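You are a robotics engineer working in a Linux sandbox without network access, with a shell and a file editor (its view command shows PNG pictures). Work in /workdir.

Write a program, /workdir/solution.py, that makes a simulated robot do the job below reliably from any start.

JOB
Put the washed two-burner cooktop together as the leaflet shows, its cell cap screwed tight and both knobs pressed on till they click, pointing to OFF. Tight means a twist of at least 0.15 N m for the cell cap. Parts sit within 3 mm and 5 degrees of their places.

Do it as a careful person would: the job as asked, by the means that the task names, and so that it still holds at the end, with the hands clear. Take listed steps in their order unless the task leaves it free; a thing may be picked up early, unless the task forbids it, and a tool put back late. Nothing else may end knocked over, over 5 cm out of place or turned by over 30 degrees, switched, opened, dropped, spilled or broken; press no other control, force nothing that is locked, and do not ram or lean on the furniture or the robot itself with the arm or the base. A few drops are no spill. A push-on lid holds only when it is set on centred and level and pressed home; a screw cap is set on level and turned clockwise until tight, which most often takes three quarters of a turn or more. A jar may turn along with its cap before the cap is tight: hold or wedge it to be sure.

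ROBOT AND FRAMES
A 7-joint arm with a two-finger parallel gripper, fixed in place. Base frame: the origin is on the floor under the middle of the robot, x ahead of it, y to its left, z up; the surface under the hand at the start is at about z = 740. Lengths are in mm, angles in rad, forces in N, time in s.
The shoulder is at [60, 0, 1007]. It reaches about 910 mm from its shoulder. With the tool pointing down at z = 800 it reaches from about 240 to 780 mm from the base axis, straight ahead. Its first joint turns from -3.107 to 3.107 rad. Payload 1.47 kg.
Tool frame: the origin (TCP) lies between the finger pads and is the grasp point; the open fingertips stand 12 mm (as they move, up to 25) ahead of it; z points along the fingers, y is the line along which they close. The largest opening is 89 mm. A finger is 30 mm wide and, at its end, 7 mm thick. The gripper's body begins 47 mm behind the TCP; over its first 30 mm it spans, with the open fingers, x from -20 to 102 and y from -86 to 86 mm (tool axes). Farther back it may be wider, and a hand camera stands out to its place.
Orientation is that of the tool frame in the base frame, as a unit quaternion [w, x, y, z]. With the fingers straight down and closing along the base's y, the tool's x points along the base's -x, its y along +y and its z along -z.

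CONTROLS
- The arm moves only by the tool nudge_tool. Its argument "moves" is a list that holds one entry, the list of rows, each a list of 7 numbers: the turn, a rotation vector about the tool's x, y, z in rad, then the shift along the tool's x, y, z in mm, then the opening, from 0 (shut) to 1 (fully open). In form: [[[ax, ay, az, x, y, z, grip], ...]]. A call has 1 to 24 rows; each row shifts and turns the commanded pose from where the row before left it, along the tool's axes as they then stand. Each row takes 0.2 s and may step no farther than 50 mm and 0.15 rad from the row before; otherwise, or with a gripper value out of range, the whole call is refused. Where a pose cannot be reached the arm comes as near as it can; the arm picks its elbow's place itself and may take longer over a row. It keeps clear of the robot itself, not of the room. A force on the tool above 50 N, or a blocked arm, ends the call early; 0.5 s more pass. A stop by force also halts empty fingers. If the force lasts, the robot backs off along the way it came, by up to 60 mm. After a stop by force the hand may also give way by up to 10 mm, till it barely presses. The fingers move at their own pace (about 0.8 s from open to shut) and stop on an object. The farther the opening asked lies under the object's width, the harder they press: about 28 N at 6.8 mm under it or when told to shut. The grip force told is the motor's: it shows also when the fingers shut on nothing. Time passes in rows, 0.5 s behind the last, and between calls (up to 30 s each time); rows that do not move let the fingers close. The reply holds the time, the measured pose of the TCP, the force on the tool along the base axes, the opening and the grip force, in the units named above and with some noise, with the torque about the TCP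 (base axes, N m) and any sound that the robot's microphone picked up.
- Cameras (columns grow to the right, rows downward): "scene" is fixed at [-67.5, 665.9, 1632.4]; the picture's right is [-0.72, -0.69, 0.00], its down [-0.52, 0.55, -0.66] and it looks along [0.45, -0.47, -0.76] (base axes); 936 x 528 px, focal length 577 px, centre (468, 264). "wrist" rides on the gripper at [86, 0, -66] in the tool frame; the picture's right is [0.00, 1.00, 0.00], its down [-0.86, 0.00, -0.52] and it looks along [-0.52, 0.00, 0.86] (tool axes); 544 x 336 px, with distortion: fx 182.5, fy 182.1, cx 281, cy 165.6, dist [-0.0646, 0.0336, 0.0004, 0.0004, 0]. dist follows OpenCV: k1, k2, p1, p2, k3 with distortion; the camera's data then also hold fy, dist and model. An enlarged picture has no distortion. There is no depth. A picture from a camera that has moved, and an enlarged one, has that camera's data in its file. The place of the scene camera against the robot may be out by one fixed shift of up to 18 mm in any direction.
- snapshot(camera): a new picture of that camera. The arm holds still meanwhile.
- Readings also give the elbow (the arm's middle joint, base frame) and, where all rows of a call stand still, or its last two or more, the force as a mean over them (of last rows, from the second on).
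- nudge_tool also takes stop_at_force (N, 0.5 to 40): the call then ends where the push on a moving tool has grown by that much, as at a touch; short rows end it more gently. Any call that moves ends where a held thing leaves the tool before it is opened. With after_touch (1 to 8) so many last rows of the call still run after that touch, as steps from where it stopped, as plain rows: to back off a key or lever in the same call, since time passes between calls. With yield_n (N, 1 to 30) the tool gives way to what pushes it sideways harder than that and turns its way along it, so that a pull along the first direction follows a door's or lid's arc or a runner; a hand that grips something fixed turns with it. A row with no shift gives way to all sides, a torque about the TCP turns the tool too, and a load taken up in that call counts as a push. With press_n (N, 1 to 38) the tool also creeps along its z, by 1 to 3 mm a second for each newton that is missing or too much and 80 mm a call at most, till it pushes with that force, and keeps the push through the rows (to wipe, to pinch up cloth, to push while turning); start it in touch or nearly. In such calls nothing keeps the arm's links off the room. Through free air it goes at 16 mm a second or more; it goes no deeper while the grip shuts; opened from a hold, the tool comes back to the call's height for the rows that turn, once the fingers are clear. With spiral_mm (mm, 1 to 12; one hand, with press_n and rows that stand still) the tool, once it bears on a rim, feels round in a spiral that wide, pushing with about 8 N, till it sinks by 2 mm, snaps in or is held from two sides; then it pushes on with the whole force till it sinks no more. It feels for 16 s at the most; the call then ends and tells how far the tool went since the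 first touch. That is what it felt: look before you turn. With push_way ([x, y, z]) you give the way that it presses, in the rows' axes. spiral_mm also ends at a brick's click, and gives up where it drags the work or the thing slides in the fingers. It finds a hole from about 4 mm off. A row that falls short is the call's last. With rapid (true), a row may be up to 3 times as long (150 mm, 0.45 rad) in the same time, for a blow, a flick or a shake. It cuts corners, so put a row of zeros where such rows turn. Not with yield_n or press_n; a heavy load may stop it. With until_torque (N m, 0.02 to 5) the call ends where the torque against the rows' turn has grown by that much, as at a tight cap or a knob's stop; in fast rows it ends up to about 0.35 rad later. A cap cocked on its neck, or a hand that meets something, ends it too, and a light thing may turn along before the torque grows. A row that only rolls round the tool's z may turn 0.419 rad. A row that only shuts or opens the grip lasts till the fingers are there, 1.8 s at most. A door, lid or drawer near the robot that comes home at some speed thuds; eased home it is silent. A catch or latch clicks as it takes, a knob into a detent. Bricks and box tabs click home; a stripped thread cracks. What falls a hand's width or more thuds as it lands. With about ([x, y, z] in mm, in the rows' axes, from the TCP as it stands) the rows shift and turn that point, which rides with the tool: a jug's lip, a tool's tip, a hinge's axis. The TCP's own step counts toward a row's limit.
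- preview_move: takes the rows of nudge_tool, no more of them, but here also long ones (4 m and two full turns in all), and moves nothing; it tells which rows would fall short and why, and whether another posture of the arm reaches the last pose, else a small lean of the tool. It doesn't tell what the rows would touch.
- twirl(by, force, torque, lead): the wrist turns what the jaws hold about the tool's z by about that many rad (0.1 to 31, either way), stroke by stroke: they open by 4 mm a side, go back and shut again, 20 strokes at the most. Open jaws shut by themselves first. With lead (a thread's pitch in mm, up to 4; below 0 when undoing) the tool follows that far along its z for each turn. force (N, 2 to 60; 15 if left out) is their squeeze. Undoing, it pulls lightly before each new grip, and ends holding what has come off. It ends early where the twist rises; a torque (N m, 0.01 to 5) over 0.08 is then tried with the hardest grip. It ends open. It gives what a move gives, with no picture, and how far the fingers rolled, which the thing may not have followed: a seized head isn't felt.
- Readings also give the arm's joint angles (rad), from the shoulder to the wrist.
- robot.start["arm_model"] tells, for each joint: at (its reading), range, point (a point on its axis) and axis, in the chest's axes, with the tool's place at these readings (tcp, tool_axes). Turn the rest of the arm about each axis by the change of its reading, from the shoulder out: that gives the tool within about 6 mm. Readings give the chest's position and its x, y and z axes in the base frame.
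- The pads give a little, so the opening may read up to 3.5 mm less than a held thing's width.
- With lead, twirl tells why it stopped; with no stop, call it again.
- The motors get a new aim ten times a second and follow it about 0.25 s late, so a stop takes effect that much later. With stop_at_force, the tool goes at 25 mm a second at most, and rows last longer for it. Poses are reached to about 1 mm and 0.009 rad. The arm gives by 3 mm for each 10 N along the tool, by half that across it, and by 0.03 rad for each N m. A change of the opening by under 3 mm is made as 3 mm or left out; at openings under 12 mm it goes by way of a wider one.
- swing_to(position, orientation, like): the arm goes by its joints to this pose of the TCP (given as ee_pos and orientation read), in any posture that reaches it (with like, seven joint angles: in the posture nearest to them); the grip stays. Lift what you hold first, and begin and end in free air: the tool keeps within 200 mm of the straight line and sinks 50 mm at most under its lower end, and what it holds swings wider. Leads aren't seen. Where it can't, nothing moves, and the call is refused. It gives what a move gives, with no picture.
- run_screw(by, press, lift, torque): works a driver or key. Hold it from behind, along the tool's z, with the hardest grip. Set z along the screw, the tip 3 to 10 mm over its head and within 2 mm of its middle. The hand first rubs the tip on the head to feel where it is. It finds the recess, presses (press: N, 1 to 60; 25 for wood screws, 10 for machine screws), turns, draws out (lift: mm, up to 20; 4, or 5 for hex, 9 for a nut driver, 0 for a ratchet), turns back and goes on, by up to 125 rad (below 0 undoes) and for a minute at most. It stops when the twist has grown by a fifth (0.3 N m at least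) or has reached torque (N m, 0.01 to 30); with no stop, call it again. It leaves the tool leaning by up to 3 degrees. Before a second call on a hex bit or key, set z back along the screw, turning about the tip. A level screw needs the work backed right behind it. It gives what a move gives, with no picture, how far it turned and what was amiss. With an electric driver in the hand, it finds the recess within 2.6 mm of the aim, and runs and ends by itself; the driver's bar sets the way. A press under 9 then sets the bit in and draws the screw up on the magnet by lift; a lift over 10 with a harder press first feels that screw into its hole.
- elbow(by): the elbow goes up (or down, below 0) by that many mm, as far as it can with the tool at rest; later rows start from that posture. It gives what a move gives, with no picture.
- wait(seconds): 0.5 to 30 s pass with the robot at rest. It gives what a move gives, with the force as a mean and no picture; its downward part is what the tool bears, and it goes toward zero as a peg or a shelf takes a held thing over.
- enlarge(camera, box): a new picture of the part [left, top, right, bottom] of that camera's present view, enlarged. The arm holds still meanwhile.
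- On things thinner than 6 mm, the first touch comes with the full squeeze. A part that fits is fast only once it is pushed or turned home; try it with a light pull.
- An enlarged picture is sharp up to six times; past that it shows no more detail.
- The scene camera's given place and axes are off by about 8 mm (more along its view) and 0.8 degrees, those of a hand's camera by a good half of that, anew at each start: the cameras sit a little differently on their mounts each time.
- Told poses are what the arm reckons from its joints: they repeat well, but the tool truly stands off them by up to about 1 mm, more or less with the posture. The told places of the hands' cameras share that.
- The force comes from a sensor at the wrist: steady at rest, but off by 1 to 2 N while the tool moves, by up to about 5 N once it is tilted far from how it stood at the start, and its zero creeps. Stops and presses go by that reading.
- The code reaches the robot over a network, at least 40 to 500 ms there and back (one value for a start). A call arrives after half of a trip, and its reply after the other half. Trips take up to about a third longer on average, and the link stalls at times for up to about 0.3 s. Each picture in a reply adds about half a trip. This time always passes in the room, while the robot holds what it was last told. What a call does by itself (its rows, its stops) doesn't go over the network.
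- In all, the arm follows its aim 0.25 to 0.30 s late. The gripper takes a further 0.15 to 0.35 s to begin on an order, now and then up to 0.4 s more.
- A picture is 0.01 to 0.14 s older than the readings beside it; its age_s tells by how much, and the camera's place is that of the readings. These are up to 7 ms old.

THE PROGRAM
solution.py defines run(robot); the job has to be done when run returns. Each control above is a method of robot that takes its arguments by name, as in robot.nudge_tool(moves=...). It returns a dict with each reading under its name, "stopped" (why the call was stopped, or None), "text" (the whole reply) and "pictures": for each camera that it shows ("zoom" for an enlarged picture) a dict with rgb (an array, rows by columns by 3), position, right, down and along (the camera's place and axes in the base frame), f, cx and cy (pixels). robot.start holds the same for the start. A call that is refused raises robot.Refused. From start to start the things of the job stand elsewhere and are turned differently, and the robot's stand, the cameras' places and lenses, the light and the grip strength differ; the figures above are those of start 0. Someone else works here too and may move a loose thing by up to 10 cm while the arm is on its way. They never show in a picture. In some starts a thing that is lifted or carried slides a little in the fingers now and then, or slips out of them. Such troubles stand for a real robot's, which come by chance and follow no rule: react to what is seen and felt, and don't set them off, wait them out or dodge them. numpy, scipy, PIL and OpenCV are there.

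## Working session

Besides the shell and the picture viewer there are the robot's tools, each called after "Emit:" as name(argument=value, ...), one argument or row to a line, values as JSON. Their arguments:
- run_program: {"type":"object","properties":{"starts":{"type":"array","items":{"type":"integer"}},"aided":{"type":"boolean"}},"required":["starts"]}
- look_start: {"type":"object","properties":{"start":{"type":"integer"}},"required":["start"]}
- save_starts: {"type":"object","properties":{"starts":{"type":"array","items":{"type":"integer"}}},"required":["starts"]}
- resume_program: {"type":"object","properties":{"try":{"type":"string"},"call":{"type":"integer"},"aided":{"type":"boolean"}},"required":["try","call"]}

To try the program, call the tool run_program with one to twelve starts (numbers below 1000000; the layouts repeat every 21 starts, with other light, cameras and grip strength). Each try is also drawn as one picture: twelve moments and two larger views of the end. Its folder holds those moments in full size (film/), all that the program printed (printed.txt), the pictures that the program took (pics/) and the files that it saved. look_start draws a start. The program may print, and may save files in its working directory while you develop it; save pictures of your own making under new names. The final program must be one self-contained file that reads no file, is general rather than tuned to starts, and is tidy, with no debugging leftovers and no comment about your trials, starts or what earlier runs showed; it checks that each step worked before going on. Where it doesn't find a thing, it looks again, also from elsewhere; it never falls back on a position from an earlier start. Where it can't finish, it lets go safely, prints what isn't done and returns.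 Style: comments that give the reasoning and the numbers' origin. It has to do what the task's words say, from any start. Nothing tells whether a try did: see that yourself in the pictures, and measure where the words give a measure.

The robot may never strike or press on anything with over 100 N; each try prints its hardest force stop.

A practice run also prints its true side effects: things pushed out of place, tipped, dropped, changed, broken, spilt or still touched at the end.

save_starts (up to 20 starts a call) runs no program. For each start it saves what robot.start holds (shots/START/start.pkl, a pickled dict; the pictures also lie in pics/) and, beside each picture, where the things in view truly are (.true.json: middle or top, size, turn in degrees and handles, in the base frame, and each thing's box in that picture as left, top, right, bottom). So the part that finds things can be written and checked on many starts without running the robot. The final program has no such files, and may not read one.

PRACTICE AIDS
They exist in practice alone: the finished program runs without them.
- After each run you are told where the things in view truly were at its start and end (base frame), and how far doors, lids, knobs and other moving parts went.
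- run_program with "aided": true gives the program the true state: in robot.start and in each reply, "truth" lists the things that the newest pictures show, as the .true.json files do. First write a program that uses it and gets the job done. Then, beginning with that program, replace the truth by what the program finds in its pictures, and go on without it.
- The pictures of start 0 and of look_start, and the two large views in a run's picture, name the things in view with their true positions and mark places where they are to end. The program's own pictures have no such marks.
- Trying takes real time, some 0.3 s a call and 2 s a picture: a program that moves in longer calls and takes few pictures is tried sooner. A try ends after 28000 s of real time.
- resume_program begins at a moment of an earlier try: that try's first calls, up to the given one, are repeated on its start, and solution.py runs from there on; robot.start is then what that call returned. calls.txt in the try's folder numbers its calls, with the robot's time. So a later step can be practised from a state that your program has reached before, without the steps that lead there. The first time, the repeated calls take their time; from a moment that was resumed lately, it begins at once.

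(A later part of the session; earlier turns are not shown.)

```bash
cd /workdir && cat src/c_arm.py src/d_room.py
```

```text
# --------------------------------------------------------------------- arm

def fingertip(width):
    """How far the tips stand ahead of the TCP: 12 mm when open, up to 25 on their 55 mm links."""
    return np.sqrt(55.0 ** 2 - (35.5 - (MAX_OPENING - width) / 2) ** 2) - 30.0


def finger_boxes(width):
    """Pads and their links in the tool frame, as (low, high) corners."""
    boxes = []
    for low, high in (((-15, 0, -25), (15, 13, fingertip(width))), ((-19, -2, -75), (19, 42, -20))):
        for side in (1, -1):
            corners = (np.array([low, high]) + Y * width / 2) * [1, side, 1]
            boxes.append((corners.min(0), corners.max(0)))
    return boxes


@functools.lru_cache
def hand_points(width):
    """Points on the outside of the fingers, the body, the camera and the flange (tool frame)."""
    fingers = [(x, side * (width / 2 + y), z) for side in (1, -1) for x in np.linspace(-15, 15, 5)
               for y, z in ((0, fingertip(width)), (7, fingertip(width)), (13, -5), (28, -25), (42, -45))]
    body = [(x, y, -45) for x in (-22, 0, 22) for y in np.linspace(-86, 86, 11)]
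    camera = [(x, y, z) for x, z in ((42, -45), (62, -45), (82, -45), (102, -45), (115, -75)) for y in (-25, -8, 8, 25)]
    plug = [(-62, y, z) for y in (-18, 0, 18) for z in (-85, -105, -127)]  # a box on its back, seen in pictures
    flange = [55 * heading(a) - z * Z for a in np.arange(8) * np.pi / 4 for z in (110, 160, 210)]
    return np.array(fingers + body + camera + plug + flange, float)


def wrist_centre(pose):
    """By the arm model, the wrist lies 247 mm behind the TCP and 76 mm off the tool's axis."""
    z = pose[:3, 2]
    flange = at(pose) - 247 * z
    outward = heading(bearing(flange))
    offset = outward - (outward @ z) * z
    return flange - 76 * offset / np.linalg.norm(offset)


def swept(poses, points):
    """The points (tool frame) and the underside of the wrist at each of the poses."""
    underside = 55 * np.array([-Z] + [0.8 * heading(a) - 0.6 * Z for a in np.arange(6) * np.pi / 3])
    return np.array([np.vstack([carry(pose, points), wrist_centre(pose) + underside]) for pose in poses])


def lean_of(tool):
    return np.pi - tilt_of(tool)


def backed(tool, by=70.0):
    return tool @ frame(-by * Z)


def polar(pose):
    """A tool pose as the arm sees it: bearing, radius, height, lean (2) and the last joint's roll."""
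    side = bearing(at(pose))
    axes = turn(-Z * side) @ pose[:3, :3]
    hinge = np.cross(-Z, axes[:, 2])
    lean = hinge * np.arccos(np.clip(-axes[2, 2], -1, 1)) / max(np.linalg.norm(hinge), 1e-9)
    x = turn(-lean) @ axes[:, 0]
    radius = np.linalg.norm((at(pose) - SHOULDER)[:2])
    return np.array([side, radius, pose[2, 3], lean[0], lean[1], np.arctan2(x[1], x[0])])


def from_polar(side, radius, height, lean_x, lean_y, roll):
    position = SHOULDER * [1, 1, 0] + radius * heading(side) + height * Z
    return frame(position, turn(Z * side) @ turn([lean_x, lean_y, 0]) @ pointing_down(roll))


def within_reach(pose):
    """The wrist gets at most 649 mm from the shoulder; the last joint turns by 3.05 rad either way."""
    return 125 < np.linalg.norm(wrist_centre(pose) - SHOULDER) < 641 and abs(polar(pose)[5]) < 2.9


def pulled_in(pose):
    """The pose, brought toward the middle of the arm's reach as far as it has to be."""
    side, radius = polar(pose)[:2]
    for step in range(0, 200, 5):
        nearer = shifted(pose, heading(side) * step * np.sign(450 - radius))
        if within_reach(nearer):
            return nearer
    return pose


class Arm:
    """Moves the tool to poses of the base frame and takes calibrated pictures."""

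    def __init__(self, robot):
        self.robot = robot
        self.opening = 1.0
        self.lens = robot.start["pictures"]["wrist"]
        self.aim = None
        self.clicks = 0
        self.note(robot.start)
        self.mount = np.linalg.inv(self.pose) @ told_pose(self.lens)
        self.camera_shift = np.zeros(3)  # of the told camera places against the told tool places
        self.camera_error = np.eye(4)    # of the camera on its mount

    def note(self, reply, aim=None):
        """Takes in a reply. Rows go on from the last aim, unless the arm was kept from it.
        Each stop leaves that aim uncertain by a millimetre, so it is drawn a little toward the readings."""
        w, x, y, z = reply["orientation"]
        self.pose = frame(reply["ee_pos"], Rotation.from_quat([x, y, z, w]).as_matrix())
        self.width = reply["gripper_width"]
        self.force = np.array(reply["force"])
        self.reply = reply
        self.clicks += any(line.startswith("heard") and ("snap" in line or "click" in line)
                           for line in reply["text"].splitlines())
        self.aim = self.pose
        if aim is not None and not reply["stopped"] and np.linalg.norm(at(aim) - at(self.pose)) < 3.5:
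            miss = np.linalg.inv(aim) @ self.pose
            self.aim = aim @ frame(0.25 * at(miss), turn(0.25 * turn_of(miss[:3, :3])))
        return reply

    def rows(self, poses):
        steps = [np.linalg.inv(a) @ b for a, b in zip([self.aim] + poses, poses)]
        return [[*map(float, turn_of(s[:3, :3])), *map(float, at(s)), self.opening] for s in steps]

    def follow(self, poses, in_free_air=False, **options):
        """Runs through the poses; False if the arm was stopped or left behind on the way.

        On long ways the arm lets its elbow sag sideways, fastest while the hand leans,
        till the forearm could touch the cooktop. So in free air it is raised again and again.
        """
        while poses:
            count = 8 if in_free_air and max(map(lean_of, poses[:24])) > 0.6 else 24
            part, poses = poses[:count], poses[count:]
            if self.note(self.robot.nudge_tool(moves=[self.rows(part)], **options), part[-1])["stopped"]:
                return False
            if np.linalg.norm(at(part[-1]) - at(self.pose)) > 25:
                return False
            if in_free_air and self.note(self.robot.elbow(by=300), self.aim)["stopped"]:
                return False
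            if poses and self.aim is self.pose:
                poses = self.path(self.aim, poses[0], 25) + poses[1:]
        return True

    @staticmethod
    def path(start, goal, pace, swing=0.14):
        """Poses on an arc round the arm's axis, which keeps clear of its column and
        never winds the last joint through its gap. It starts and ends gently."""
        a, b = polar(start), polar(goal)
        change = np.abs(b - a)
        length = np.linalg.norm([change[0] * max(a[1], b[1]), change[1], change[2]])
        poses = [from_polar(*(a + share * (b - a))) for share in np.linspace(0, 1, 9)]
        angle = 8 * max(np.linalg.norm(turn_of(p[:3, :3].T @ q[:3, :3])) for p, q in zip(poses, poses[1:]))
        n = int(np.ceil(max(length / pace, angle / swing, 1)))
        speeds = np.r_[0.3, 0.7, np.ones(n - 2), 0.7, 0.3] if n > 2 else np.ones(n)
        poses = []
        for share in np.cumsum(speeds) / speeds.sum():
            pose = from_polar(*(a + share * (b - a)))
            if length < 100:
                pose[:3, 3] = at(start) + share * (at(goal) - at(start))
            poses.append(pose)
        return poses

    def move(self, goal, pace=40.0, **options):
        return self.follow(self.path(self.aim, goal, pace), **options)

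    def settle(self, goal, within):
        """The joints stop up to 1.5 mm off their aim; this takes out what the readings show of it."""
        for _ in range(3):
            miss = at(goal) - at(self.pose)
            if np.linalg.norm(miss * [1, 1, 0.5]) < within:
                break
            way = self.path(self.aim, frame(at(self.aim) + 0.8 * miss, goal[:3, :3]), 5)
            self.follow(way + way[-1:])

    def route(self, goal, height):
        """Three legs: up to a height, across, and down to the goal."""
        first, last = (pulled_in(shifted(pose, Z * (height - pose[2, 3]))) if pose[2, 3] < height - 1 else pose
                       for pose in (self.aim, goal))
        stops = [self.aim, first, last, goal]
        return [pose for a, b in zip(stops, stops[1:]) if a is not b for pose in self.path(a, b, 40)]

    def can_follow(self, way, ends):
        keep = np.unique(np.linspace(0, len(way) - 1, 20).round().astype(int))
        try:
            reply = self.robot.preview_move(moves=[self.rows([way[i] for i in keep] + ends)])
        except self.robot.Refused:
            return False
        return "would fall short" not in reply["text"]

    def grip(self, width):
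        self.opening = float(np.clip(width / MAX_OPENING, 0, 1))
        self.follow([self.aim])

    def rest(self, seconds=0.5):
        return self.note(self.robot.wait(seconds=seconds), self.aim)

    def unwind(self, pose):
        """Swings to a pose in free air with the elbow straight up, the posture that reaches most."""
        x, y, z, w = Rotation.from_matrix(pose[:3, :3]).as_quat()
        like = [float(bearing(at(pose))), -0.2, 0.0, 2.1, 0.0, 1.3, float(-polar(pose)[5])]
        try:
            self.note(self.robot.swing_to(position=at(pose).tolist(), orientation=[w, x, y, z], like=like), pose)
        except self.robot.Refused:
            self.move(pose)

    def set_mount(self, views):
        """Splits the told camera places into a mount on the tool and a fixed shift."""
        system = np.vstack([np.c_[view.reading[:3, :3], np.eye(3)] for view in views])
        places = np.concatenate([at(view.told) - at(view.reading) for view in views])
        place, self.camera_shift = np.split(np.linalg.lstsq(system, places, rcond=None)[0], 2)
        axes = Rotation.from_matrix([view.reading[:3, :3].T @ view.told[:3, :3] for view in views]).mean()
        self.mount = frame(place, axes.as_matrix())

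    def calibrated(self, told):
        return shifted(told, -self.camera_shift) @ self.camera_error

    def look(self, points):
        """An enlarged picture that takes in the points, or None if they are out of view."""
        local = carry(np.linalg.inv(self.pose @ self.mount @ self.camera_error), np.array(points))
        flat = local[:, :2] / np.maximum(local[:, 2:], 0.3 * np.linalg.norm(local, axis=1, keepdims=True))
        square = np.minimum((flat ** 2).sum(1, keepdims=True), 2.5)
        k1, k2 = self.lens["dist"][:2]
        uv = flat * (1 + k1 * square + k2 * square ** 2) * self.lens["f"] + [self.lens["cx"], self.lens["cy"]]
        size = np.array(self.lens["rgb"].shape[1::-1])
        low, high = np.clip(uv.min(0), 0, size), np.clip(uv.max(0), 0, size)
        if (high - low).min() < 4:
            return None
        half = size / 2 * max(((high - low) / size).max(), 1 / 6)  # no more detail past six times
        middle = np.clip((low + high) / 2, half, size - half)
        box = [int(round(v)) for v in (*(middle - half), *(middle + half))]
        picture = self.robot.enlarge(camera="wrist", box=box)["pictures"]["zoom"]
        view = View(picture, [(self.pose, low, high) for low, high in finger_boxes(self.width)])
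        view.camera = self.calibrated(view.told)
        view.reading = self.pose
        view.tool = shifted(view.told, -self.camera_shift) @ np.linalg.inv(self.mount)
        return view

    def look_at(self, pose, radius, height):
        rim = [radius * heading(a) + z * Z for a in np.arange(8) * np.pi / 4 for z in (0, height)]
        return self.look(carry(pose, np.array(rim)))


# ------------------------------------------------------- what stands where

DECK_Z = TABLE_Z + 75.0
# Fixtures in the cooktop's own axes (x to the back, where OFF is), as measured in pictures.
FIXTURES = {"large socket": (15, 150, 0), "small socket": (15, -150, 0), "holder": (95, 0, 0),
            "left spindle": (-108, 40, 0), "right spindle": (-108, -40, 0)}
BODY = (np.array([-145.0, -275, -75]), np.array([145.0, 275, 0]))
# Its gas inlet, and the leaflet that leans back behind it, in two steps.
SURROUNDINGS = [(np.array([40.0, -305, -60]), np.array([130.0, -275, -15])),
                (np.array([205.0, -250, -75]), np.array([450.0, 250, 40])),
                (np.array([260.0, -250, -75]), np.array([450.0, 250, 195]))]
PART_COUNTS = {"cell": 1, "cap": 1, "drip ring": 2, "large cup": 1, "small cup": 1, "large ring": 1,
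               "small ring": 1, "large cover": 1, "small cover": 1, "pot stand": 2, "knob": 2}


class Thing:
    """A part or fixture and where it was last seen."""

    def __init__(self, kind, pose, fitted=False):
        self.kind, self.shape, self.pose, self.fitted = kind, SHAPES[kind], pose, fitted
        self.large = self.shape.radius > 50  # an open ring, within which other things can stand
        self.doubtful = False                # it may have fallen or been moved since

    def middle(self):
        return carry(self.pose, self.shape.middle)

    def overlaps(self, other):
        small, large = sorted((self.shape.radius, other.shape.radius))
        distance = apart(self.pose, other.pose)
        within = (self.large or other.large) and distance + small < 80
        return distance < small + large - 6 and not within

    def coincides(self, other):
        """Are the two readings of one thing? Parts that stack or nest keep their middles 7 mm apart."""
        limit = 8 if self.kind == other.kind else 6 * (self.large == other.large)
        return np.linalg.norm(self.middle() - other.middle()) < limit

    def patches(self):
        """Clusters of points whose outlines, seen from above, cover it."""
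        if self.large:
            return carry(self.pose, self.shape.upper[:, :3])[:, None] + 2.5 * np.array([X, Y, -X, -Y])
        return [carry(self.pose, self.shape.skin)]


class Room:
    """The cooktop, its fixtures and the parts: all that the hand has to keep clear of."""

    def __init__(self):
        self.cooktop = None
        self.fixtures = {}
        self.parts = []
        self.first_places = []  # where the parts stood at first; all between them is table

    def set_cooktop(self, places):
        """Lays the cooktop's axes through the seen places of its sockets and holder."""
        own = np.array([FIXTURES[name] for name in places], float)
        seen = np.array(list(places.values()))
        a, b = ((p - p.mean(0))[:, :2] @ [1, 1j] for p in (own, seen))
        axes = turn(Z * np.angle((b * a.conj()).sum()))
        self.cooktop = frame(seen.mean(0) - axes @ own.mean(0), axes)
        self.fixtures = {name: Thing(name if name in SHAPES else "spindle", self.cooktop @ frame(place), True)
                         for name, place in FIXTURES.items()}
        return np.abs(carry(self.cooktop, own) - seen)[:, :2].max()

    def things(self):
        return [*self.fixtures.values(), *self.parts]

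    def of_kind(self, kind):
        return [part for part in self.parts if part.kind == kind]

    def loose_round(self, pose, reach):
        """The loose parts that come within reach mm of a pose, nearest first."""
        gaps = [(apart(part.pose, pose) - part.shape.radius, part) for part in self.parts if not part.fitted]
        return [part for gap, part in sorted(gaps, key=lambda pair: pair[0]) if gap < reach]

    def take_in(self, hits):
        """Takes in what the first look round showed; where readings of a place differ, the best-backed wins."""
        readings = []
        for kind, fit in sorted(hits, key=lambda hit: -hit[1].evidence):
            thing = Thing(kind, fit.pose)
            if not any(thing.overlaps(other) for other in readings):
                readings.append(thing)
                if len(self.of_kind(kind)) < PART_COUNTS[kind]:
                    self.parts.append(thing)
        self.first_places = [at(part.pose).copy() for part in self.parts]

    def table(self):
        return self.cooktop[2, 3] + BODY[0][2]

    def over_deck(self, points):
        return (np.abs(carry(np.linalg.inv(self.cooktop), points)[..., :2]) < BODY[1][:2]).all(-1)

    def over_table(self, point):
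        outline = cv2.convexHull(np.float32([*self.first_places, at(self.cooktop)])[:, :2].copy())
        return cv2.pointPolygonTest(outline, (float(point[0]), float(point[1])), True) > -20

    def blinds(self):
        return [(self.cooktop, BODY[0] + 1, BODY[1] - 1)] if self.cooktop is not None else []

    def strays(self, view, kind):
        """The places in a view where a part of this kind may lie, likeliest first: there its
        colour has edges that run all ways and belong to no known thing."""
        shape, step = SHAPES[kind], 4
        uv = np.dstack(np.meshgrid(*(np.arange(0.0, n, step) + 1.5 for n in view.size)))
        deck = view.on_level(uv, self.cooktop[2, 3] + 5)
        ground = np.where(self.over_deck(deck)[..., None], deck, view.on_level(uv, self.table() + 5))
        points = ground.reshape(-1, 3)
        back = np.linalg.inv(self.cooktop)
        in_view = view.sees(points) & ~crosses_box(carry(back, points), carry(back, at(view.camera)), *SURROUNDINGS[2])
        # Only the deck and the green top count, with what lies within their outline.
        top = cv2.erode(np.uint8(self.over_deck(deck) | (excess(sample(view.rgb, uv), 1, 0) > 0.03)), np.ones((3, 3)))
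        if top.any():
            cv2.fillConvexPoly(top, cv2.convexHull(cv2.findNonZero(top)), 1)
        free = cv2.erode(top * np.float32(in_view.reshape(top.shape)), np.ones((3, 3)))
        free = cv2.resize(free, tuple(map(int, view.size)), interpolation=cv2.INTER_NEAREST)
        for thing in self.things():
            for pixel in view.project(view.edges(thing.shape, thing.pose)[0]):
                cv2.circle(free, tuple(map(int, pixel)), int(4 * view.scale(at(thing.pose))) + 1, 0, -1)
        free *= cv2.dilate(view.paints[..., np.unique(shape.paint)].max(2), np.ones((5, 5)))
        field = view.field * (free * (np.linalg.norm(view.field, axis=2) > 0.6))[..., None]
        size = max(shape.radius, shape.height / 2) * view.scale(np.median(points, 0))
        disc = cv2.getStructuringElement(cv2.MORPH_ELLIPSE, (2 * int(1.1 * size) + 1,) * 2).astype(np.float32)
        total, one_way = (cv2.filter2D(image, -1, disc, borderType=cv2.BORDER_CONSTANT)
                          for image in (np.linalg.norm(field, axis=2), field))
        score = cv2.GaussianBlur(total - np.linalg.norm(one_way, axis=2), (0, 0), size / 3) / size
        peaks = np.argwhere((score > 1.5) & (score == cv2.dilate(score, np.ones((int(size) | 1,) * 2))))
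        return [view.on_level(np.array([col, row], float), ground[row // step, col // step, 2] + shape.height / 2)
                for row, col in sorted(peaks, key=lambda peak: -score[tuple(peak)])[:4]]


class Relief:
    """A height map of the room, and copies of it in which everything is grown sideways by a margin."""
    CELL, CORNER, SIZE = 2.0, np.array([-200, -1000]), np.array([650, 1000])

    def __init__(self, room, but=None):
        patches = [patch for thing in room.things() if thing is not but for patch in thing.patches()]
        patches += [carry(room.cooktop, np.array(list(itertools.product(*zip(*box))))) for box in [BODY, *SURROUNDINGS]]
        self.maps = {0: np.full(self.SIZE[::-1], room.table(), np.float32)}
        for patch in sorted(patches, key=lambda patch: patch[:, 2].max()):
            cv2.fillConvexPoly(self.maps[0], cv2.convexHull(self.cells(patch)), float(patch[:, 2].max()))

    def cells(self, points):
        return np.clip(np.round((points[..., :2] - self.CORNER) / self.CELL), 0, self.SIZE - 1).astype(np.int32)

    def under(self, points, margin=0):
        """The height of the tallest thing within a margin round each point."""
        if margin not in self.maps:
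            disc = cv2.getStructuringElement(cv2.MORPH_ELLIPSE, (2 * round(margin / self.CELL) + 1,) * 2)
            self.maps[margin] = cv2.dilate(self.maps[0], disc)
        cells = self.cells(points)
        return self.maps[margin][cells[..., 1], cells[..., 0]]

    def lifts(self, points, gap):
        """How far each set of points has to rise to pass everything by a gap above and 14 mm aside."""
        return (self.under(points, 14) + gap - points[..., 2]).max(-1)

    def crowding(self, points):
        """A cost that is 0 with 12 mm of room on all sides, and endless where a point runs into something."""
        depths = [(self.under(points, margin) - points[..., 2]).max() for margin in (0, 2, 6, 8, 12)]
        return np.inf if depths[0] > 4 else np.dot([30, 12, 2, 1.5, 1.5], np.greater(depths, -0.5))
```

```bash
cd /workdir && cat src/e_eyes.py
```

```text
# --------------------------------------------------- finding and measuring

LOOK_DOWN = 0.54  # the lean at which the hand camera looks straight down
# Bearing and radius of the table patches that are searched, each about 380 x 600 mm.
STATIONS = [(0, 270), (0.7, 330), (1.15, 520), (1.2, 760), (0.85, 700), (0.5, 720),
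            (-0.5, 720), (-0.85, 700), (-1.2, 760), (-1.15, 520), (-0.7, 330)]
# Fixture, roll, lean and distance of the tool, and what else is in view from there.
CALIBRATION_VIEWS = [
    ("large socket", 0, 0, 200, ["small socket"]), ("large socket", 0, 0, 60, []),
    ("large socket", 1.3, 0.5, 80, []), ("large socket", 2.7, 0, 60, []),
    ("holder", 1.5, 0, 130, ["small socket"]), ("holder", 0, 0, 55, []),
    ("small socket", -2.7, 0, 60, []), ("small socket", -1.3, 0.5, 80, []), ("small socket", 0, 0, 60, [])]
GOOD_MATCH = 0.42  # in close pictures the right shape scores 0.5 to 0.9, a wrong one about 0.3


class Scout:
    """Moves the hand about the room and finds out where things are."""

    def __init__(self, robot):
        self.robot = robot
        self.arm = Arm(robot)
        self.room = Room()

    def report(self, *things):  # DEV
        pass  # DEV

    def travel(self, goal):
        """Takes the empty hand to a pose, on the lowest level that clears everything on the way."""
        arm = self.arm
        level = Arm.path(arm.aim, goal, 12.0)
        points = swept(level, hand_points(arm.opening * MAX_OPENING))
        lifts = Relief(self.room).lifts(points, 12)
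        if apart(arm.aim, goal) > 40:  # a part may have been moved unseen, so it also clears the tallest of them
            lifts = np.maximum(lifts, self.room.table() + SHAPES["pot stand"].height + 8 - points[..., 2].min(1))
        height = max(pose[2, 3] + lift for pose, lift in zip(level, lifts))
        if not arm.follow(arm.route(goal, height), in_free_air=True):
            raise Trouble(f"the arm did not get to where it was sent ({arm.reply['stopped'] or 'out of reach'})")

    def look_from(self, point, roll, distance):
        """Points the open hand at a place from above, with the camera rolled round from the outer side."""
        axes = pointing_down(bearing(point) + roll, 0.15)
        pose = pulled_in(frame(point - distance * axes[:, 2], axes))
        lift = Relief(self.room).lifts(swept([pose], hand_points(MAX_OPENING)), 12)[0]
        self.arm.opening = 1.0
        self.travel(pulled_in(shifted(pose, max(lift, 0.0) * Z)))
        self.arm.rest()

    def straighten(self):
        """Lifts the hand clear and gives the arm its plain posture again."""
        arm = self.arm
        side, radius, height = polar(arm.aim)[:3]
        arm.move(pulled_in(shifted(arm.aim, max(0.0, 1020 - height) * Z)))
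        arm.unwind(from_polar(side, np.clip(radius, 300, 420), 1060, 0, 0, 0))

    def look_at(self, pose, radius, height):
        view = self.arm.look_at(pose, radius, height)
        if view is None:
            raise Trouble("the place is out of the camera's view")
        view.blinds += self.room.blinds()
        return view

    def find_cooktop(self):
        """Looks for the triangle that the two sockets and the cell holder make."""
        arm = self.arm
        arm.unwind(frame([430, 0, 1100], pointing_down(0, LOOK_DOWN)))
        names = ["large socket", "small socket", "holder"]
        seen = {name: [] for name in names}
        for x, y, half in [(540, 0, 290), (540, 130, 190), (540, -130, 190), (460, 0, 290), (620, 0, 290)]:
            arm.move(frame([x - 110, y, 1100 if half > 200 else 1030], pointing_down(0, LOOK_DOWN)))
            view = arm.look(np.array([(x + a * 0.6 * half, y + b * half, DECK_Z) for a in (-1, 1) for b in (-1, 1)]))
            for name, fit in spot(view, names, DECK_Z, most=4, least=0.3):
                seen[name].append(at(fit.pose))
            trios = [dict(zip(names, trio)) for trio in itertools.product(*seen.values())]
            # The uncalibrated camera sees the layout up to 3 % too large or small.
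            if trios and self.room.set_cooktop(min(trios, key=self.room.set_cooktop)) < 10:
                return
        raise Trouble("the cooktop was not found")

    def calibrate(self):
        """Finds how the camera truly sits on the hand: only with the right pose do views of the
        fixtures from all sides agree. That also fixes the cooktop's place."""
        arm, room = self.arm, self.room
        sightings = []
        for name, roll, lean, distance, also in CALIBRATION_VIEWS:
            target = at(room.fixtures[name].pose) + 10 * Z
            axes = pointing_down(bearing(target) + roll, lean)
            arm.move(frame(target - distance * axes[:, 2], axes), in_free_air=True)
            arm.rest()
            sightings += [(seen, arm.look_at(room.fixtures[seen].pose, 36, 18)) for seen in [name] + also]
        sightings = [(name, view) for name, view in sightings if view is not None]
        arm.set_mount([view for _, view in sightings])

        def unpack(values):
            return frame(values[:3], turn(values[3:6] / 100)), room.cooktop @ upright(values[6:9], values[9] / 100)

        def errors(values, points):
            error, cooktop = unpack(values)
            terms = [values[:6] / [8, 8, 8, 1, 1, 1], [(cooktop[2, 3] - DECK_Z) / 0.7]]
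            for name, view, point in points:
                camera = shifted(view.told, -arm.camera_shift) @ error
                miss = carry(np.linalg.inv(camera) @ cooktop, FIXTURES[name] + 12 * Z) - point
                ray = point / np.linalg.norm(point)
                # Across the line of sight a fit is good to 0.25 mm, along it to 1 % of the distance.
                terms += [(miss - ray * (miss @ ray)) / 0.25, [miss @ ray / (0.01 * np.linalg.norm(point))]]
            return np.concatenate(terms)

        for reach in (12, 4, 2):
            points = []
            for name, view in sightings:
                view.camera = arm.calibrated(view.told)
                fit = fit_resting(view, name, room.fixtures[name].pose, reach, give=2 * reach)
                if fit.match > 0.3:
                    points.append((name, view, carry(np.linalg.inv(view.camera), at(fit.pose) + 12 * Z)))
            best = least_squares(errors, np.zeros(10), args=(points,), loss="soft_l1")
            arm.camera_error, cooktop = unpack(best.x)
            room.set_cooktop({name: carry(cooktop, np.array(place)) for name, place in FIXTURES.items()})
        self.report("calibration", best.x[:6], at(room.cooktop), 100 * yaw_of(room.cooktop), len(points), np.median(np.abs(best.fun)), np.abs(best.fun).max(), arm.camera_shift, at(arm.mount))
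        if len(points) < 7 or np.median(np.abs(best.fun)) > 1.5:
            raise Trouble("the views of the cooktop do not agree")

    def scan(self, point, roll=0.0, size=1.0):
        """Looks down on a patch of the table, 380 x 600 mm times size; None if the arm can't."""
        side, radius = polar(frame(point))[:2]
        # The fingers hide the view on their side, so the patch lies mostly on the camera's.
        radius = max(radius - 100 * size * np.cos(roll), 260)
        pose = frame(SHOULDER * [1, 1, 0] + radius * heading(side) + (TABLE_Z + 460 * size - 110) * Z,
                     pointing_down(side + roll, LOOK_DOWN))
        self.arm.opening = 1.0
        try:
            self.travel(pulled_in(pose))
        except Trouble:
            self.straighten()
            return None
        patch = upright([*point[:2], TABLE_Z], side)
        view = self.arm.look(carry(patch, size * np.array([(190 * a, 300 * b, 0) for a in (-1, 1) for b in (-1, 1)])))
        if view is not None:
            view.blinds += self.room.blinds()
            self.report("scan", "-", point, roll, size, self.arm.reply["elbow"], view)
        return view

    def stations(self):
        return [SHOULDER + radius * heading(side) for side, radius in STATIONS]

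    def survey(self):
        views = [view for view in map(self.scan, self.stations()) if view]
        self.room.take_in([hit for view in views for hit in spot(view, PART_COUNTS, self.room.table())])
        self.report("survey", [(p.kind, at(p.pose)[:2].round(1)) for p in self.room.parts])

    def locate(self, kind, point):
        """The part that lies near a point, any way up, from close pictures of two sides; or None."""
        shape, views = SHAPES[kind], []
        reach = 18 + 0.4 * shape.radius
        for roll in (1.6, -1.6, 0, 2.4, -2.4):
            try:
                self.look_from(point, roll, 100 + 1.2 * shape.radius)
                view = self.look_at(frame(point - shape.middle), shape.radius + reach, shape.height)
            except Trouble:
                self.straighten()
                continue
            if view.sees(point - shape.middle + shape.skin).mean() > 0.7:
                views.append(view)
            if len(views) == 2:
                break
        else:
            return None
        fit = fit_tumbled(views, kind, point, reach)
        self.report("locate", kind, carry(fit.pose, shape.middle), tilt_of(fit.pose), fit.match, fit.evidence, point, views[0], fit)
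        self.report("locate2", kind, views[1], fit)
        part = Thing(kind, fit.pose)
        known = any(part.coincides(other) for other in self.room.things())
        sunk = carry(part.pose, shape.skin)[:, 2].min() < self.room.table() - 4
        return part if fit.match > GOOD_MATCH and not known and not sunk else None

    def guesses(self, view, kind):
        """Places in a view that are worth a close look: first where such a part seems to stand, then to lie."""
        room, shape = self.room, SHAPES[kind]
        for _, fit in spot(view, [kind], room.table()):
            yield carry(fit.pose, shape.middle)
        for place in room.strays(view, kind):
            fit = fit_tumbled([view], kind, place, 0.6 * shape.radius + 6)
            # One picture tells the direction well and the distance badly, so take that from the ground.
            middle = carry(fit.pose, shape.middle)
            level = room.cooktop[2, 3] if room.over_deck(middle) else room.table()
            self.report("guess", kind, place, middle, tilt_of(fit.pose), fit.match, fit.evidence)
            if fit.match > 0.38:
                yield view.on_level(view.project(middle), np.clip(middle[2], level + 8, level + 75))

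    def look_for(self, kind, scans, view=None):
        """Scans till a part of this kind turns up that isn't known yet; False if none does."""
        large = SHAPES[kind].radius > 50
        ruled_out = [part.middle() for part in self.room.parts
                     if part.kind == kind or (part.large == large and not part.fitted)]
        for view in filter(None, itertools.chain([view], (self.scan(*scan) for scan in scans))):
            for point in self.guesses(view, kind):
                if all(np.linalg.norm((point - other)[:2]) > 12 for other in ruled_out):
                    part = self.locate(kind, point)
                    if part:
                        self.room.parts.append(part)
                        return True
                    ruled_out.append(point)
        return False

    def take_stock(self, lost):
        """Looks again for a part that has fallen or been moved, and for any that it knocked on its way."""
        room = self.room
        room.parts.remove(lost)
        view = self.scan(lost.middle(), 0, 1.0 if lost.large else 0.75)
        missing = [lost]
        for part in room.parts:
            if view and not part.fitted and view.sees(carry(part.pose, part.shape.skin)).mean() > 0.9:
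                fit = fit_resting(view, part.kind, part.pose, 4.0)
                self.report("stock", part.kind, at(fit.pose) - at(part.pose), fit.match)
                if fit.match < GOOD_MATCH:
                    missing.append(part)
        room.parts = [part for part in room.parts if part not in missing]
        for part in missing:
            self.look_for(part.kind, [(part.middle(), roll, size) for roll, size in
                                      ((2.4, 0.9), (-1.4, 0.6), (0, 1.0), (1.4, 1.0))], view)

    def find(self, kind):
        """The loose parts of a kind. If none is known, the whole table is searched, from both sides."""
        def loose():
            return [part for part in self.room.of_kind(kind) if not part.fitted]

        points = self.stations() + [at(self.room.fixtures[name].pose) for name in ("small socket", "large socket")]
        if not loose() and not self.look_for(kind, [(point, roll) for roll in (0, 2.4) for point in points]):
            raise Missing(f"no loose {kind} was found")
        return loose()

    def measure(self, thing, reach):
        """Fits a resting thing in a close picture and takes over its pose. False if its place
        is in view and it isn't there; at the cooktop's foot the camera may see too little to tell."""
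        view = self.look_at(thing.pose, thing.shape.radius + reach + 3, thing.shape.height)
        fit = fit_resting(view, thing.kind, thing.pose, reach)
        self.report("measure", thing.kind, at(fit.pose), yaw_of(fit.pose), at(fit.pose) - at(thing.pose), fit.match, view, fit)
        if fit.match > GOOD_MATCH and fit.seen > 0.25:
            thing.pose = fit.pose
            return True
        return view.edges(thing.shape, thing.pose)[2] < 0.35
```

```bash
cd /workdir && cat src/f_grasp.py src/g_hand.py
```

```text
# ------------------------------------------------------------ ways to hold

class Fitting:
    """How a part is held and seated. Heights on the part count from its foot.

    width: between the pads. tip: the fingertips' height. gap: room for each
    finger on the way down. band: the height of its widest band. seat: its
    foot's height over the deck when home. entry: how far above home it first
    meets its seat. short: how far above home the lowering ends.
    """

    def __init__(self, width, tip, gap, band, seat, entry, short=0):
        self.width, self.tip, self.gap, self.band = width, tip, gap, band
        self.seat, self.entry, self.short = seat, entry, short


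FITTINGS = {
    "cell": Fitting(26, 28, 12, 28, -33, 42, short=22),  # it sinks below the fingers' reach
    "cap": Fitting(42, 3, 10, 11, 5.7, 12),              # on top of its thread
    "drip ring": Fitting(50, 2.5, 8.5, None, 0, 18),     # by the collar round its hole
    "large cup": Fitting(56, 14, 9, 26, 2, 16), "small cup": Fitting(44, 18, 9, 26, 2, 16),
    "large ring": Fitting(60, 3, 9, 11, 28, 6), "small ring": Fitting(48, 3, 9, 11, 28, 6),
    "large cover": Fitting(58, 5.5, 9, 9.5, 39, 6), "small cover": Fitting(46, 5.5, 9, 9.5, 39, 6),
    "pot stand": Fitting(5, 46, 12, None, 0, 17),
    "knob": Fitting(14, 10.5, 10, 3.5, 1.5, 12.5, short=7),  # it stops on its catch
}
MAX_LEAN = 1.05  # any farther, and the wrist comes down to the table


class Grasp:
    """A way to hold a part: `held` is its pose in the tool frame."""

    def __init__(self, held, width, gap, final=True):
        self.held, self.width, self.opening = held, width, width + 2 * gap
        self.final = final  # False if it only serves to stand the part where it can be had better
        self.lying = None   # its pose over a level at the origin, if it is to be laid down as it lay

    def tool(self, part_pose):
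        return part_pose @ np.linalg.inv(self.held)


def pinch(width, tip, gap, yaw, lean=0.0, offset=0.0, final=True):
    """A grasp from above. The fingers close level, and lean about their closing line;
    leaning ones hold by their lower corner, which is set on the part's axis."""
    axes = pointing_down(yaw, lean)
    corner = np.array([-15 * np.sign(lean), 0, fingertip(width)])
    touch = corner * [min(abs(lean) / 0.3, 0.85), 1, 1]
    position = offset * heading(yaw) - (axes @ touch) * [1, 1, 0] + (tip - (axes @ corner)[2]) * Z
    return Grasp(np.linalg.inv(frame(position, axes)), width, gap, final)


def landing(shape, grasp):
    """The best way to put a held part down: a cost, and its pose over a level at the origin.

    A part that was picked up on its head can't be turned all the way before the
    hand meets the table. It is let go at a tilt or a little high, and falls the
    rest: a disc falls the right way from under 1.2 rad.
    """
    tool = np.linalg.inv(grasp.held)
    hinge = tool[:3, 1] * [1, 1, 0] / np.linalg.norm(tool[:2, 1])
    tilts = np.arange(-28, 29) * 0.05

    def lowest(points):
        return (np.outer(np.cos(tilts), points[:, 2]) + np.outer(np.sin(tilts), np.cross(hinge, points)[:, 2])).min(1)

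    foot = lowest(shape.skin)
    fall = np.maximum(foot + 1 - lowest(carry(tool, hand_points(grasp.width))), 0)
    too_flat = lowest(-tool[None, :3, 2]) < np.cos(MAX_LEAN)
    cost = 40 * np.abs(tilts) + 200 * np.maximum(np.abs(tilts) - 1.2, 0) + 0.8 * fall + 1000 * too_flat
    best = cost.argmin()
    return cost[best], frame((fall - foot)[best] * Z, turn(hinge * tilts[best]))


def turning_grasps(part):
    """Grasps across the widest band of a tipped part, with a level closing line to turn it up about."""
    width, band = 2 * part.shape.radius, carry(part.pose, FITTINGS[part.kind].band * Z)
    axis = part.pose[:3, 2]
    ground = carry(part.pose, part.shape.skin)[:, 2].min()
    yaws = np.arctan2(axis[1], axis[0]) + np.arange(0, 2 * np.pi, np.pi if abs(axis[2]) < 0.995 else np.pi / 8)
    for yaw, lean in itertools.product(yaws, np.linspace(-0.75, MAX_LEAN, 13)):
        axes, options = pointing_down(yaw, lean), []
        for along, depth in itertools.product((-13, -10, -5, 0, 5, 10, 13), (2, 4, 8, 13)):  # the band on the pad
            tool = frame(band - axes @ [along, 0, fingertip(width) - depth], axes)
            if carry(tool, hand_points(width))[:, 2].min() > ground + 1.5:
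                grasp = Grasp(np.linalg.inv(tool) @ part.pose, width, 9, final=False)
                options.append((25 + landing(part.shape, grasp)[0] - min(depth, 15 - abs(along)), grasp))
        if options:
            yield min(options, key=lambda option: option[0])


def shifting_grasps(part):
    """Grasps across a tipped part from any side. They only get it out of a tight corner."""
    skin = carry(part.pose, part.shape.skin)
    foot = np.array([*part.middle()[:2], skin[:, 2].min()])
    for yaw in np.arange(24) * np.pi / 12:
        along, across = ((skin - foot) @ pointing_down(yaw))[:, :2].T
        width, middle = np.ptp(across), (across.max() + across.min()) / 2
        first, second = along[across < across.min() + 1].mean(), along[across > across.max() - 1].mean()
        base = frame(foot + pointing_down(yaw) @ [(first + second) / 2, middle, 0])
        if width < 68:
            for lean, offset in itertools.product((0, 0.3, 0.6, 0.9), (-8, 0, 8)):
                grasp = pinch(width, 2, 9, yaw, lean, offset, final=False)
                grasp.held, grasp.lying = grasp.held @ np.linalg.inv(base) @ part.pose, shifted(part.pose, -foot)
                yield 0.5 * abs(first - second) + 0.4 * abs(offset), grasp  # pads that bear askew would turn it


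def upright_grasps(part):
    """The grasps from the part's upper side, each with what it costs over the plain one."""
    fitting = FITTINGS[part.kind]
    plain = (fitting.width, fitting.tip, fitting.gap)
    leans = np.arange(-5, 15) * 0.06
    yaws = bearing(at(part.pose)) - yaw_of(part.pose) + np.arange(-10, 11) * 0.25
    if part.kind == "pot stand":  # by the middle of a prong
        return [(5 * abs(lean), pinch(*plain, k * np.pi / 2, lean, offset))
                for k in range(4) for offset in (60, -60) for lean in leans[:16:5]]
    if part.kind != "knob":
        return [(abs(lean), pinch(*plain, yaw, lean)) for yaw in yaws for lean in leans]
    # A knob is pressed on by its fin's faces, upright and with the pointer toward the camera.
    # Failing that it is first moved: by its fin's faces or ends, or by the low skirt.
    by_fin = [(14, 0), (14, np.pi), (34, np.pi / 2), (34, -np.pi / 2)]
    return ([(0, pinch(*plain, 0))]
            + [(20, pinch(width, fitting.tip, 9, yaw, lean, final=False)) for width, yaw in by_fin for lean in leans]
            + [(28, pinch(38, 1.5, 9, yaw, lean, final=False)) for yaw in yaws for lean in leans])


def grasps_for(part):
    tilt = tilt_of(part.pose)
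    grasps = upright_grasps(part) if tilt < 0.8 or part.large else []
    if tilt > 0.3 and not part.large:
        grasps += turning_grasps(part)
        detour = min((cost for cost, _ in grasps), default=0) + 25  # worth it only where the others would touch
        grasps += [(detour + cost, grasp) for cost, grasp in shifting_grasps(part)]
    return grasps


# ---------------------------------------------------------------- handling

class Handler(Scout):
    """Picks parts up, carries them and puts them down."""

    def __init__(self, robot):
        super().__init__(robot)
        self.load = None  # (part, grasp) while something is held
        self.tried = []   # tool poses used for the step in work, so that a new attempt differs

    def choose(self, part, options):
        """Of (cost, grasp, pose of the part): one in reach, with the hand upright and room round it.
        Gives its grasp and pose, or None twice."""
        relief, rated = Relief(self.room, part), []
        for cost, grasp, pose in options:
            tool = grasp.tool(pose)
            if lean_of(tool) < MAX_LEAN + 0.05 and within_reach(tool) and within_reach(backed(tool)):
                hand = np.vstack([hand_points(grasp.opening), hand_points(grasp.width)])
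                cost += relief.crowding(swept([backed(tool, by) for by in (0, 20, 45, 70)], hand))
                if np.isfinite(cost):
                    rated.append((cost + 10 * lean_of(tool) + 0.4 * abs(polar(tool)[5]), tool, grasp, pose))

        def repeats(tool):
            return sum(apart(tool, tried) < 30 and tool[:3, 0] @ tried[:3, 0] > 0.9 for tried in self.tried)

        for _ in range(min(20, len(rated))):
            rated.sort(key=lambda option: option[0] + 6 * repeats(option[1]))
            cost, tool, grasp, pose = rated.pop(0)
            self.tried.append(tool)
            if self.arm.can_follow(self.arm.route(backed(tool), 900), [tool]):
                self.report("chosen", part.kind, polar(tool), grasp.final, cost, _ + 1)
                return grasp, pose
        return None, None

    def choose_grasp(self, wanted):
        """A part and how to hold it: the wanted one or, where that is hemmed in, a neighbour that is to make way."""
        neighbours = self.room.loose_round(wanted.pose, wanted.shape.radius + 90)
        for part in [wanted] + [part for part in neighbours if part is not wanted]:
            grasp, _ = self.choose(part, [(cost, grasp, part.pose) for cost, grasp in grasps_for(part)])
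            if grasp:
                grasp.final &= part is wanted
                return part, grasp
        raise Trouble(f"the hand cannot get to the {wanted.kind}")

    def choose_place(self, options):
        part, grasp = self.load
        _, pose = self.choose(part, [(cost, grasp, pose) for cost, pose in options])
        if pose is None:
            raise Trouble(f"the hand cannot get to where the {part.kind} has to go")
        return pose

    def pick(self, wanted):
        arm = self.arm
        if abs(arm.reply["joint angles"][2]) > 1.0:  # the upper arm has wound itself up
            self.straighten()
        part, grasp = self.choose_grasp(wanted)
        arm.opening = grasp.opening / MAX_OPENING
        self.travel(backed(grasp.tool(part.pose)))
        arm.rest()
        part.doubtful = True  # till it is in the fingers
        if not self.measure(part, 9):
            raise Trouble(f"the {part.kind} is not where it was")
        tool = grasp.tool(part.pose)
        if abs(polar(tool)[5] - polar(arm.aim)[5]) > 0.5:
            part.doubtful = False
            raise Trouble(f"the {part.kind} has been turned")
        arm.move(backed(tool, 55))
        arm.move(tool, 5, stop_at_force=6)
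        if (at(tool) - at(arm.pose)) @ tool[:3, 2] > 3.5:
            raise Trouble(f"the fingers did not get down to the {part.kind}")
        if not self.measure(part, 5):
            raise Trouble(f"the {part.kind} is not between the fingers")
        arm.settle(grasp.tool(part.pose), 1.0)
        arm.grip(0)
        self.report("shut", arm.width, arm.reply["grasp_force"], arm.force, arm.reply["elbow"])
        slack = 3.5 if grasp.lying is None else grasp.width - 10  # the pads give a little; a tipped part may turn
        if abs(arm.width - grasp.width + 0.5) > slack:
            width = arm.width
            arm.grip(grasp.opening)
            raise Trouble(f"the fingers shut to {width:.0f} mm on the {part.kind}")
        # The fingers have centred it between them.
        planned, grasp.held = grasp.held, np.linalg.inv(arm.pose) @ part.pose
        grasp.held[1, 3] = planned[1, 3]
        if not arm.move(shifted(arm.aim, 15 * Z), 5, stop_at_force=15):
            arm.grip(grasp.opening)
            raise Trouble(f"the {part.kind} did not come up with the fingers")
        self.load, part.doubtful = (part, grasp), False

    def holding(self):
        """Is anything between the fingers, once they have had time to shut on nothing?"""
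        self.arm.rest()
        return self.arm.width > 2.5

    def check_hold(self):
        """Measures how the part sits in the fingers; False if no fit is good. Between flat pads
        it slides along them and swings about the closing line."""
        part, grasp = self.load
        if not self.holding():
            raise Trouble(f"the {part.kind} has left the fingers")
        view = self.look_at(self.arm.pose @ grasp.held, 1.2 * part.shape.radius + 10, part.shape.height)
        pose, axes = view.tool @ grasp.held, view.tool[:3, :3].T
        spins = axes if part.shape.period else axes[1:2]
        fit = refine([view], part.shape, pose, axes, spins)
        swings = np.arange(-16, 17) * 0.08 if part.large else np.arange(-4, 5) * 0.08
        swung = [spun(pose, axes[1] * swing, carry(view.tool, 15 * Z)) for swing in swings]
        for start in search(view, part.shape, swung, grid(15, 1.0, axes[::2]), 0.7 + part.shape.radius / 100, most=8):
            rival = refine([view], part.shape, start, axes, spins, reach=2 + part.shape.radius / 50)
            if rival.match > fit.match + 0.03:
                fit = rival
        held = np.linalg.inv(view.tool) @ fit.pose
        self.report("in hand", part.kind, at(held) - at(grasp.held), turn_of(held[:3, :3] @ grasp.held[:3, :3].T), fit.match, self.arm.width, view, fit)
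        if fit.match > GOOD_MATCH:
            grasp.held = held
        return fit.match > GOOD_MATCH

    def course(self, goal, gap):
        """Tool poses that carry the held part a gap above whatever lies below,
        by the curve on which a fall would do least harm."""
        arm = self.arm
        part, grasp = self.load
        relief = Relief(self.room, part)
        skin = carry(grasp.held, part.shape.skin)
        straight = [arm.aim] + Arm.path(arm.aim, goal, 14.0)
        bow = np.outer(np.sin(np.linspace(0, np.pi, len(straight))), np.cross(Z, at(goal) - at(arm.aim)))
        routes = []
        for bulge in (0, 0.15, -0.15, 0.3, -0.3, 0.45, -0.45):
            poses = [shifted(pose, bulge * by) for pose, by in zip(straight, bow)]
            if bulge and not all(self.room.over_table(at(pose)) and within_reach(pose) for pose in poses[2:-2]):
                continue
            places = np.array([at(pose) for pose in poses])
            lifts = relief.lifts(swept(poses, np.vstack([skin, hand_points(grasp.width)])), gap)
            lifts[[0, -1]] = np.maximum(lifts[[0, -1]], 0)
            along = np.r_[0, np.cumsum(np.linalg.norm(np.diff(places[:, :2], axis=0), axis=1))]
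            heights = (places[:, 2] + lifts - 2 * np.abs(along[:, None] - along)).max(1)  # ramps of 2 in 1
            poses = [arm.aim, *(pulled_in(shifted(p, (h - p[2, 3]) * Z)) for p, h in zip(poses, heights)), goal]
            # The harm grows with the height of the fall and with the unevenness of the ground.
            points = np.array([carry(pose, skin) for pose in poses])
            ground = relief.under(points)
            harm = points[..., 2].min(1) + ground.max(1) - 2 * ground.min(1) + 15
            steps = np.linalg.norm(np.diff([at(pose) for pose in poses], axis=0), axis=1)
            routes.append(((harm[1:] + harm[:-1]) @ steps, poses))
        _, poses = min(routes, key=lambda route: route[0])
        return [pose for a, b in zip(poses, poses[1:]) for pose in Arm.path(a, b, 25)]

    def convey(self, pose, gap=15.0):
        """Carries the held part to a pose. It feels its way, since the part may have slid and
        hang lower, or something may have been moved into the way; after a touch it goes high."""
        arm = self.arm
        part, grasp = self.load
        for height in (gap, gap + SHAPES["pot stand"].height):
            self.report("convey", height)
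            if arm.follow(self.course(grasp.tool(pose), height), in_free_air=True, stop_at_force=9):
                return
            why = arm.reply["stopped"] or "out of reach"
            self.report("NOTE stop", why[:70], at(arm.pose), arm.force)
            if not self.holding():
                raise Trouble(f"the {part.kind} has slipped out of the fingers")
            for other in [other for other in self.room.loose_round(arm.pose, 200) if other is not part][:1]:
                other.doubtful = True
            arm.move(shifted(arm.aim, 15 * Z), 5, stop_at_force=9)
            self.check_hold()
        raise Trouble(f"the {part.kind} was held up on its way ({why})")

    def let_go(self, pose):
        part, grasp = self.load
        self.arm.grip(grasp.opening)
        part.pose, self.load = pose, None
        self.arm.move(pulled_in(backed(self.arm.aim)), 20)
        self.arm.rest()

    def free_places(self, part):
        """The best few places on the table for a part: with room round them, near, and well in reach."""
        relief, around = Relief(self.room, part), grid(200, 5)
        distances, rated = np.linalg.norm(around, axis=1), []
        for pair in itertools.combinations_with_replacement(self.room.first_places, 2):
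            place = upright(np.mean(pair, 0) * [1, 1, 0] + self.room.table() * Z)
            room = distances[relief.under(at(place) + around) > place[2, 3] + 1].min(initial=200) - part.shape.radius
            cost = 0.3 * max(0, 70 - room) + 3 * max(0, 20 - room) + abs(polar(place)[1] - 480) / 25
            rated.append((cost + apart(place, self.arm.pose) / 40, place))
        return sorted(rated, key=lambda option: option[0])[:6]

    def set_down(self):
        """Puts the held part on a free place of the table, as nearly upright as it can."""
        arm = self.arm
        part, grasp = self.load
        known = self.check_hold()
        rest = landing(part.shape, grasp)[1] if grasp.lying is None else grasp.lying
        options = []
        for (cost, place), yaw in itertools.product(self.free_places(part), np.arange(20) * np.pi / 10):
            pose = place @ upright((0, 0, 0), yaw) @ rest
            if part.kind != "knob" or abs(wrap(yaw_of(pose) - bearing(at(pose)))) < 2.5:  # for the next grasp
                options.append((cost, pose))
        pose = self.choose_place(options)
        gap = 15.0 if known else 1.5 * part.shape.radius
        self.convey(shifted(pose, gap * Z), gap)
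        known = self.check_hold()
        fall = carry(pose, part.shape.skin)[:, 2].min() - self.room.table()
        arm.move(grasp.tool(shifted(pose, 6 * Z)), 5, stop_at_force=5)
        arm.move(grasp.tool(shifted(pose, -3 * Z * (fall < 0.5))), 1.5, stop_at_force=4)
        self.report("set down", at(pose), tilt_of(pose), fall, at(arm.pose) - at(grasp.tool(pose)), polar(arm.pose))
        self.let_go(pose)
        if tilt_of(pose) > 0.01 or fall > 3 or not known:
            part.doubtful = True
        else:
            part.pose = upright([*at(pose)[:2], self.room.table()], yaw_of(pose))
```

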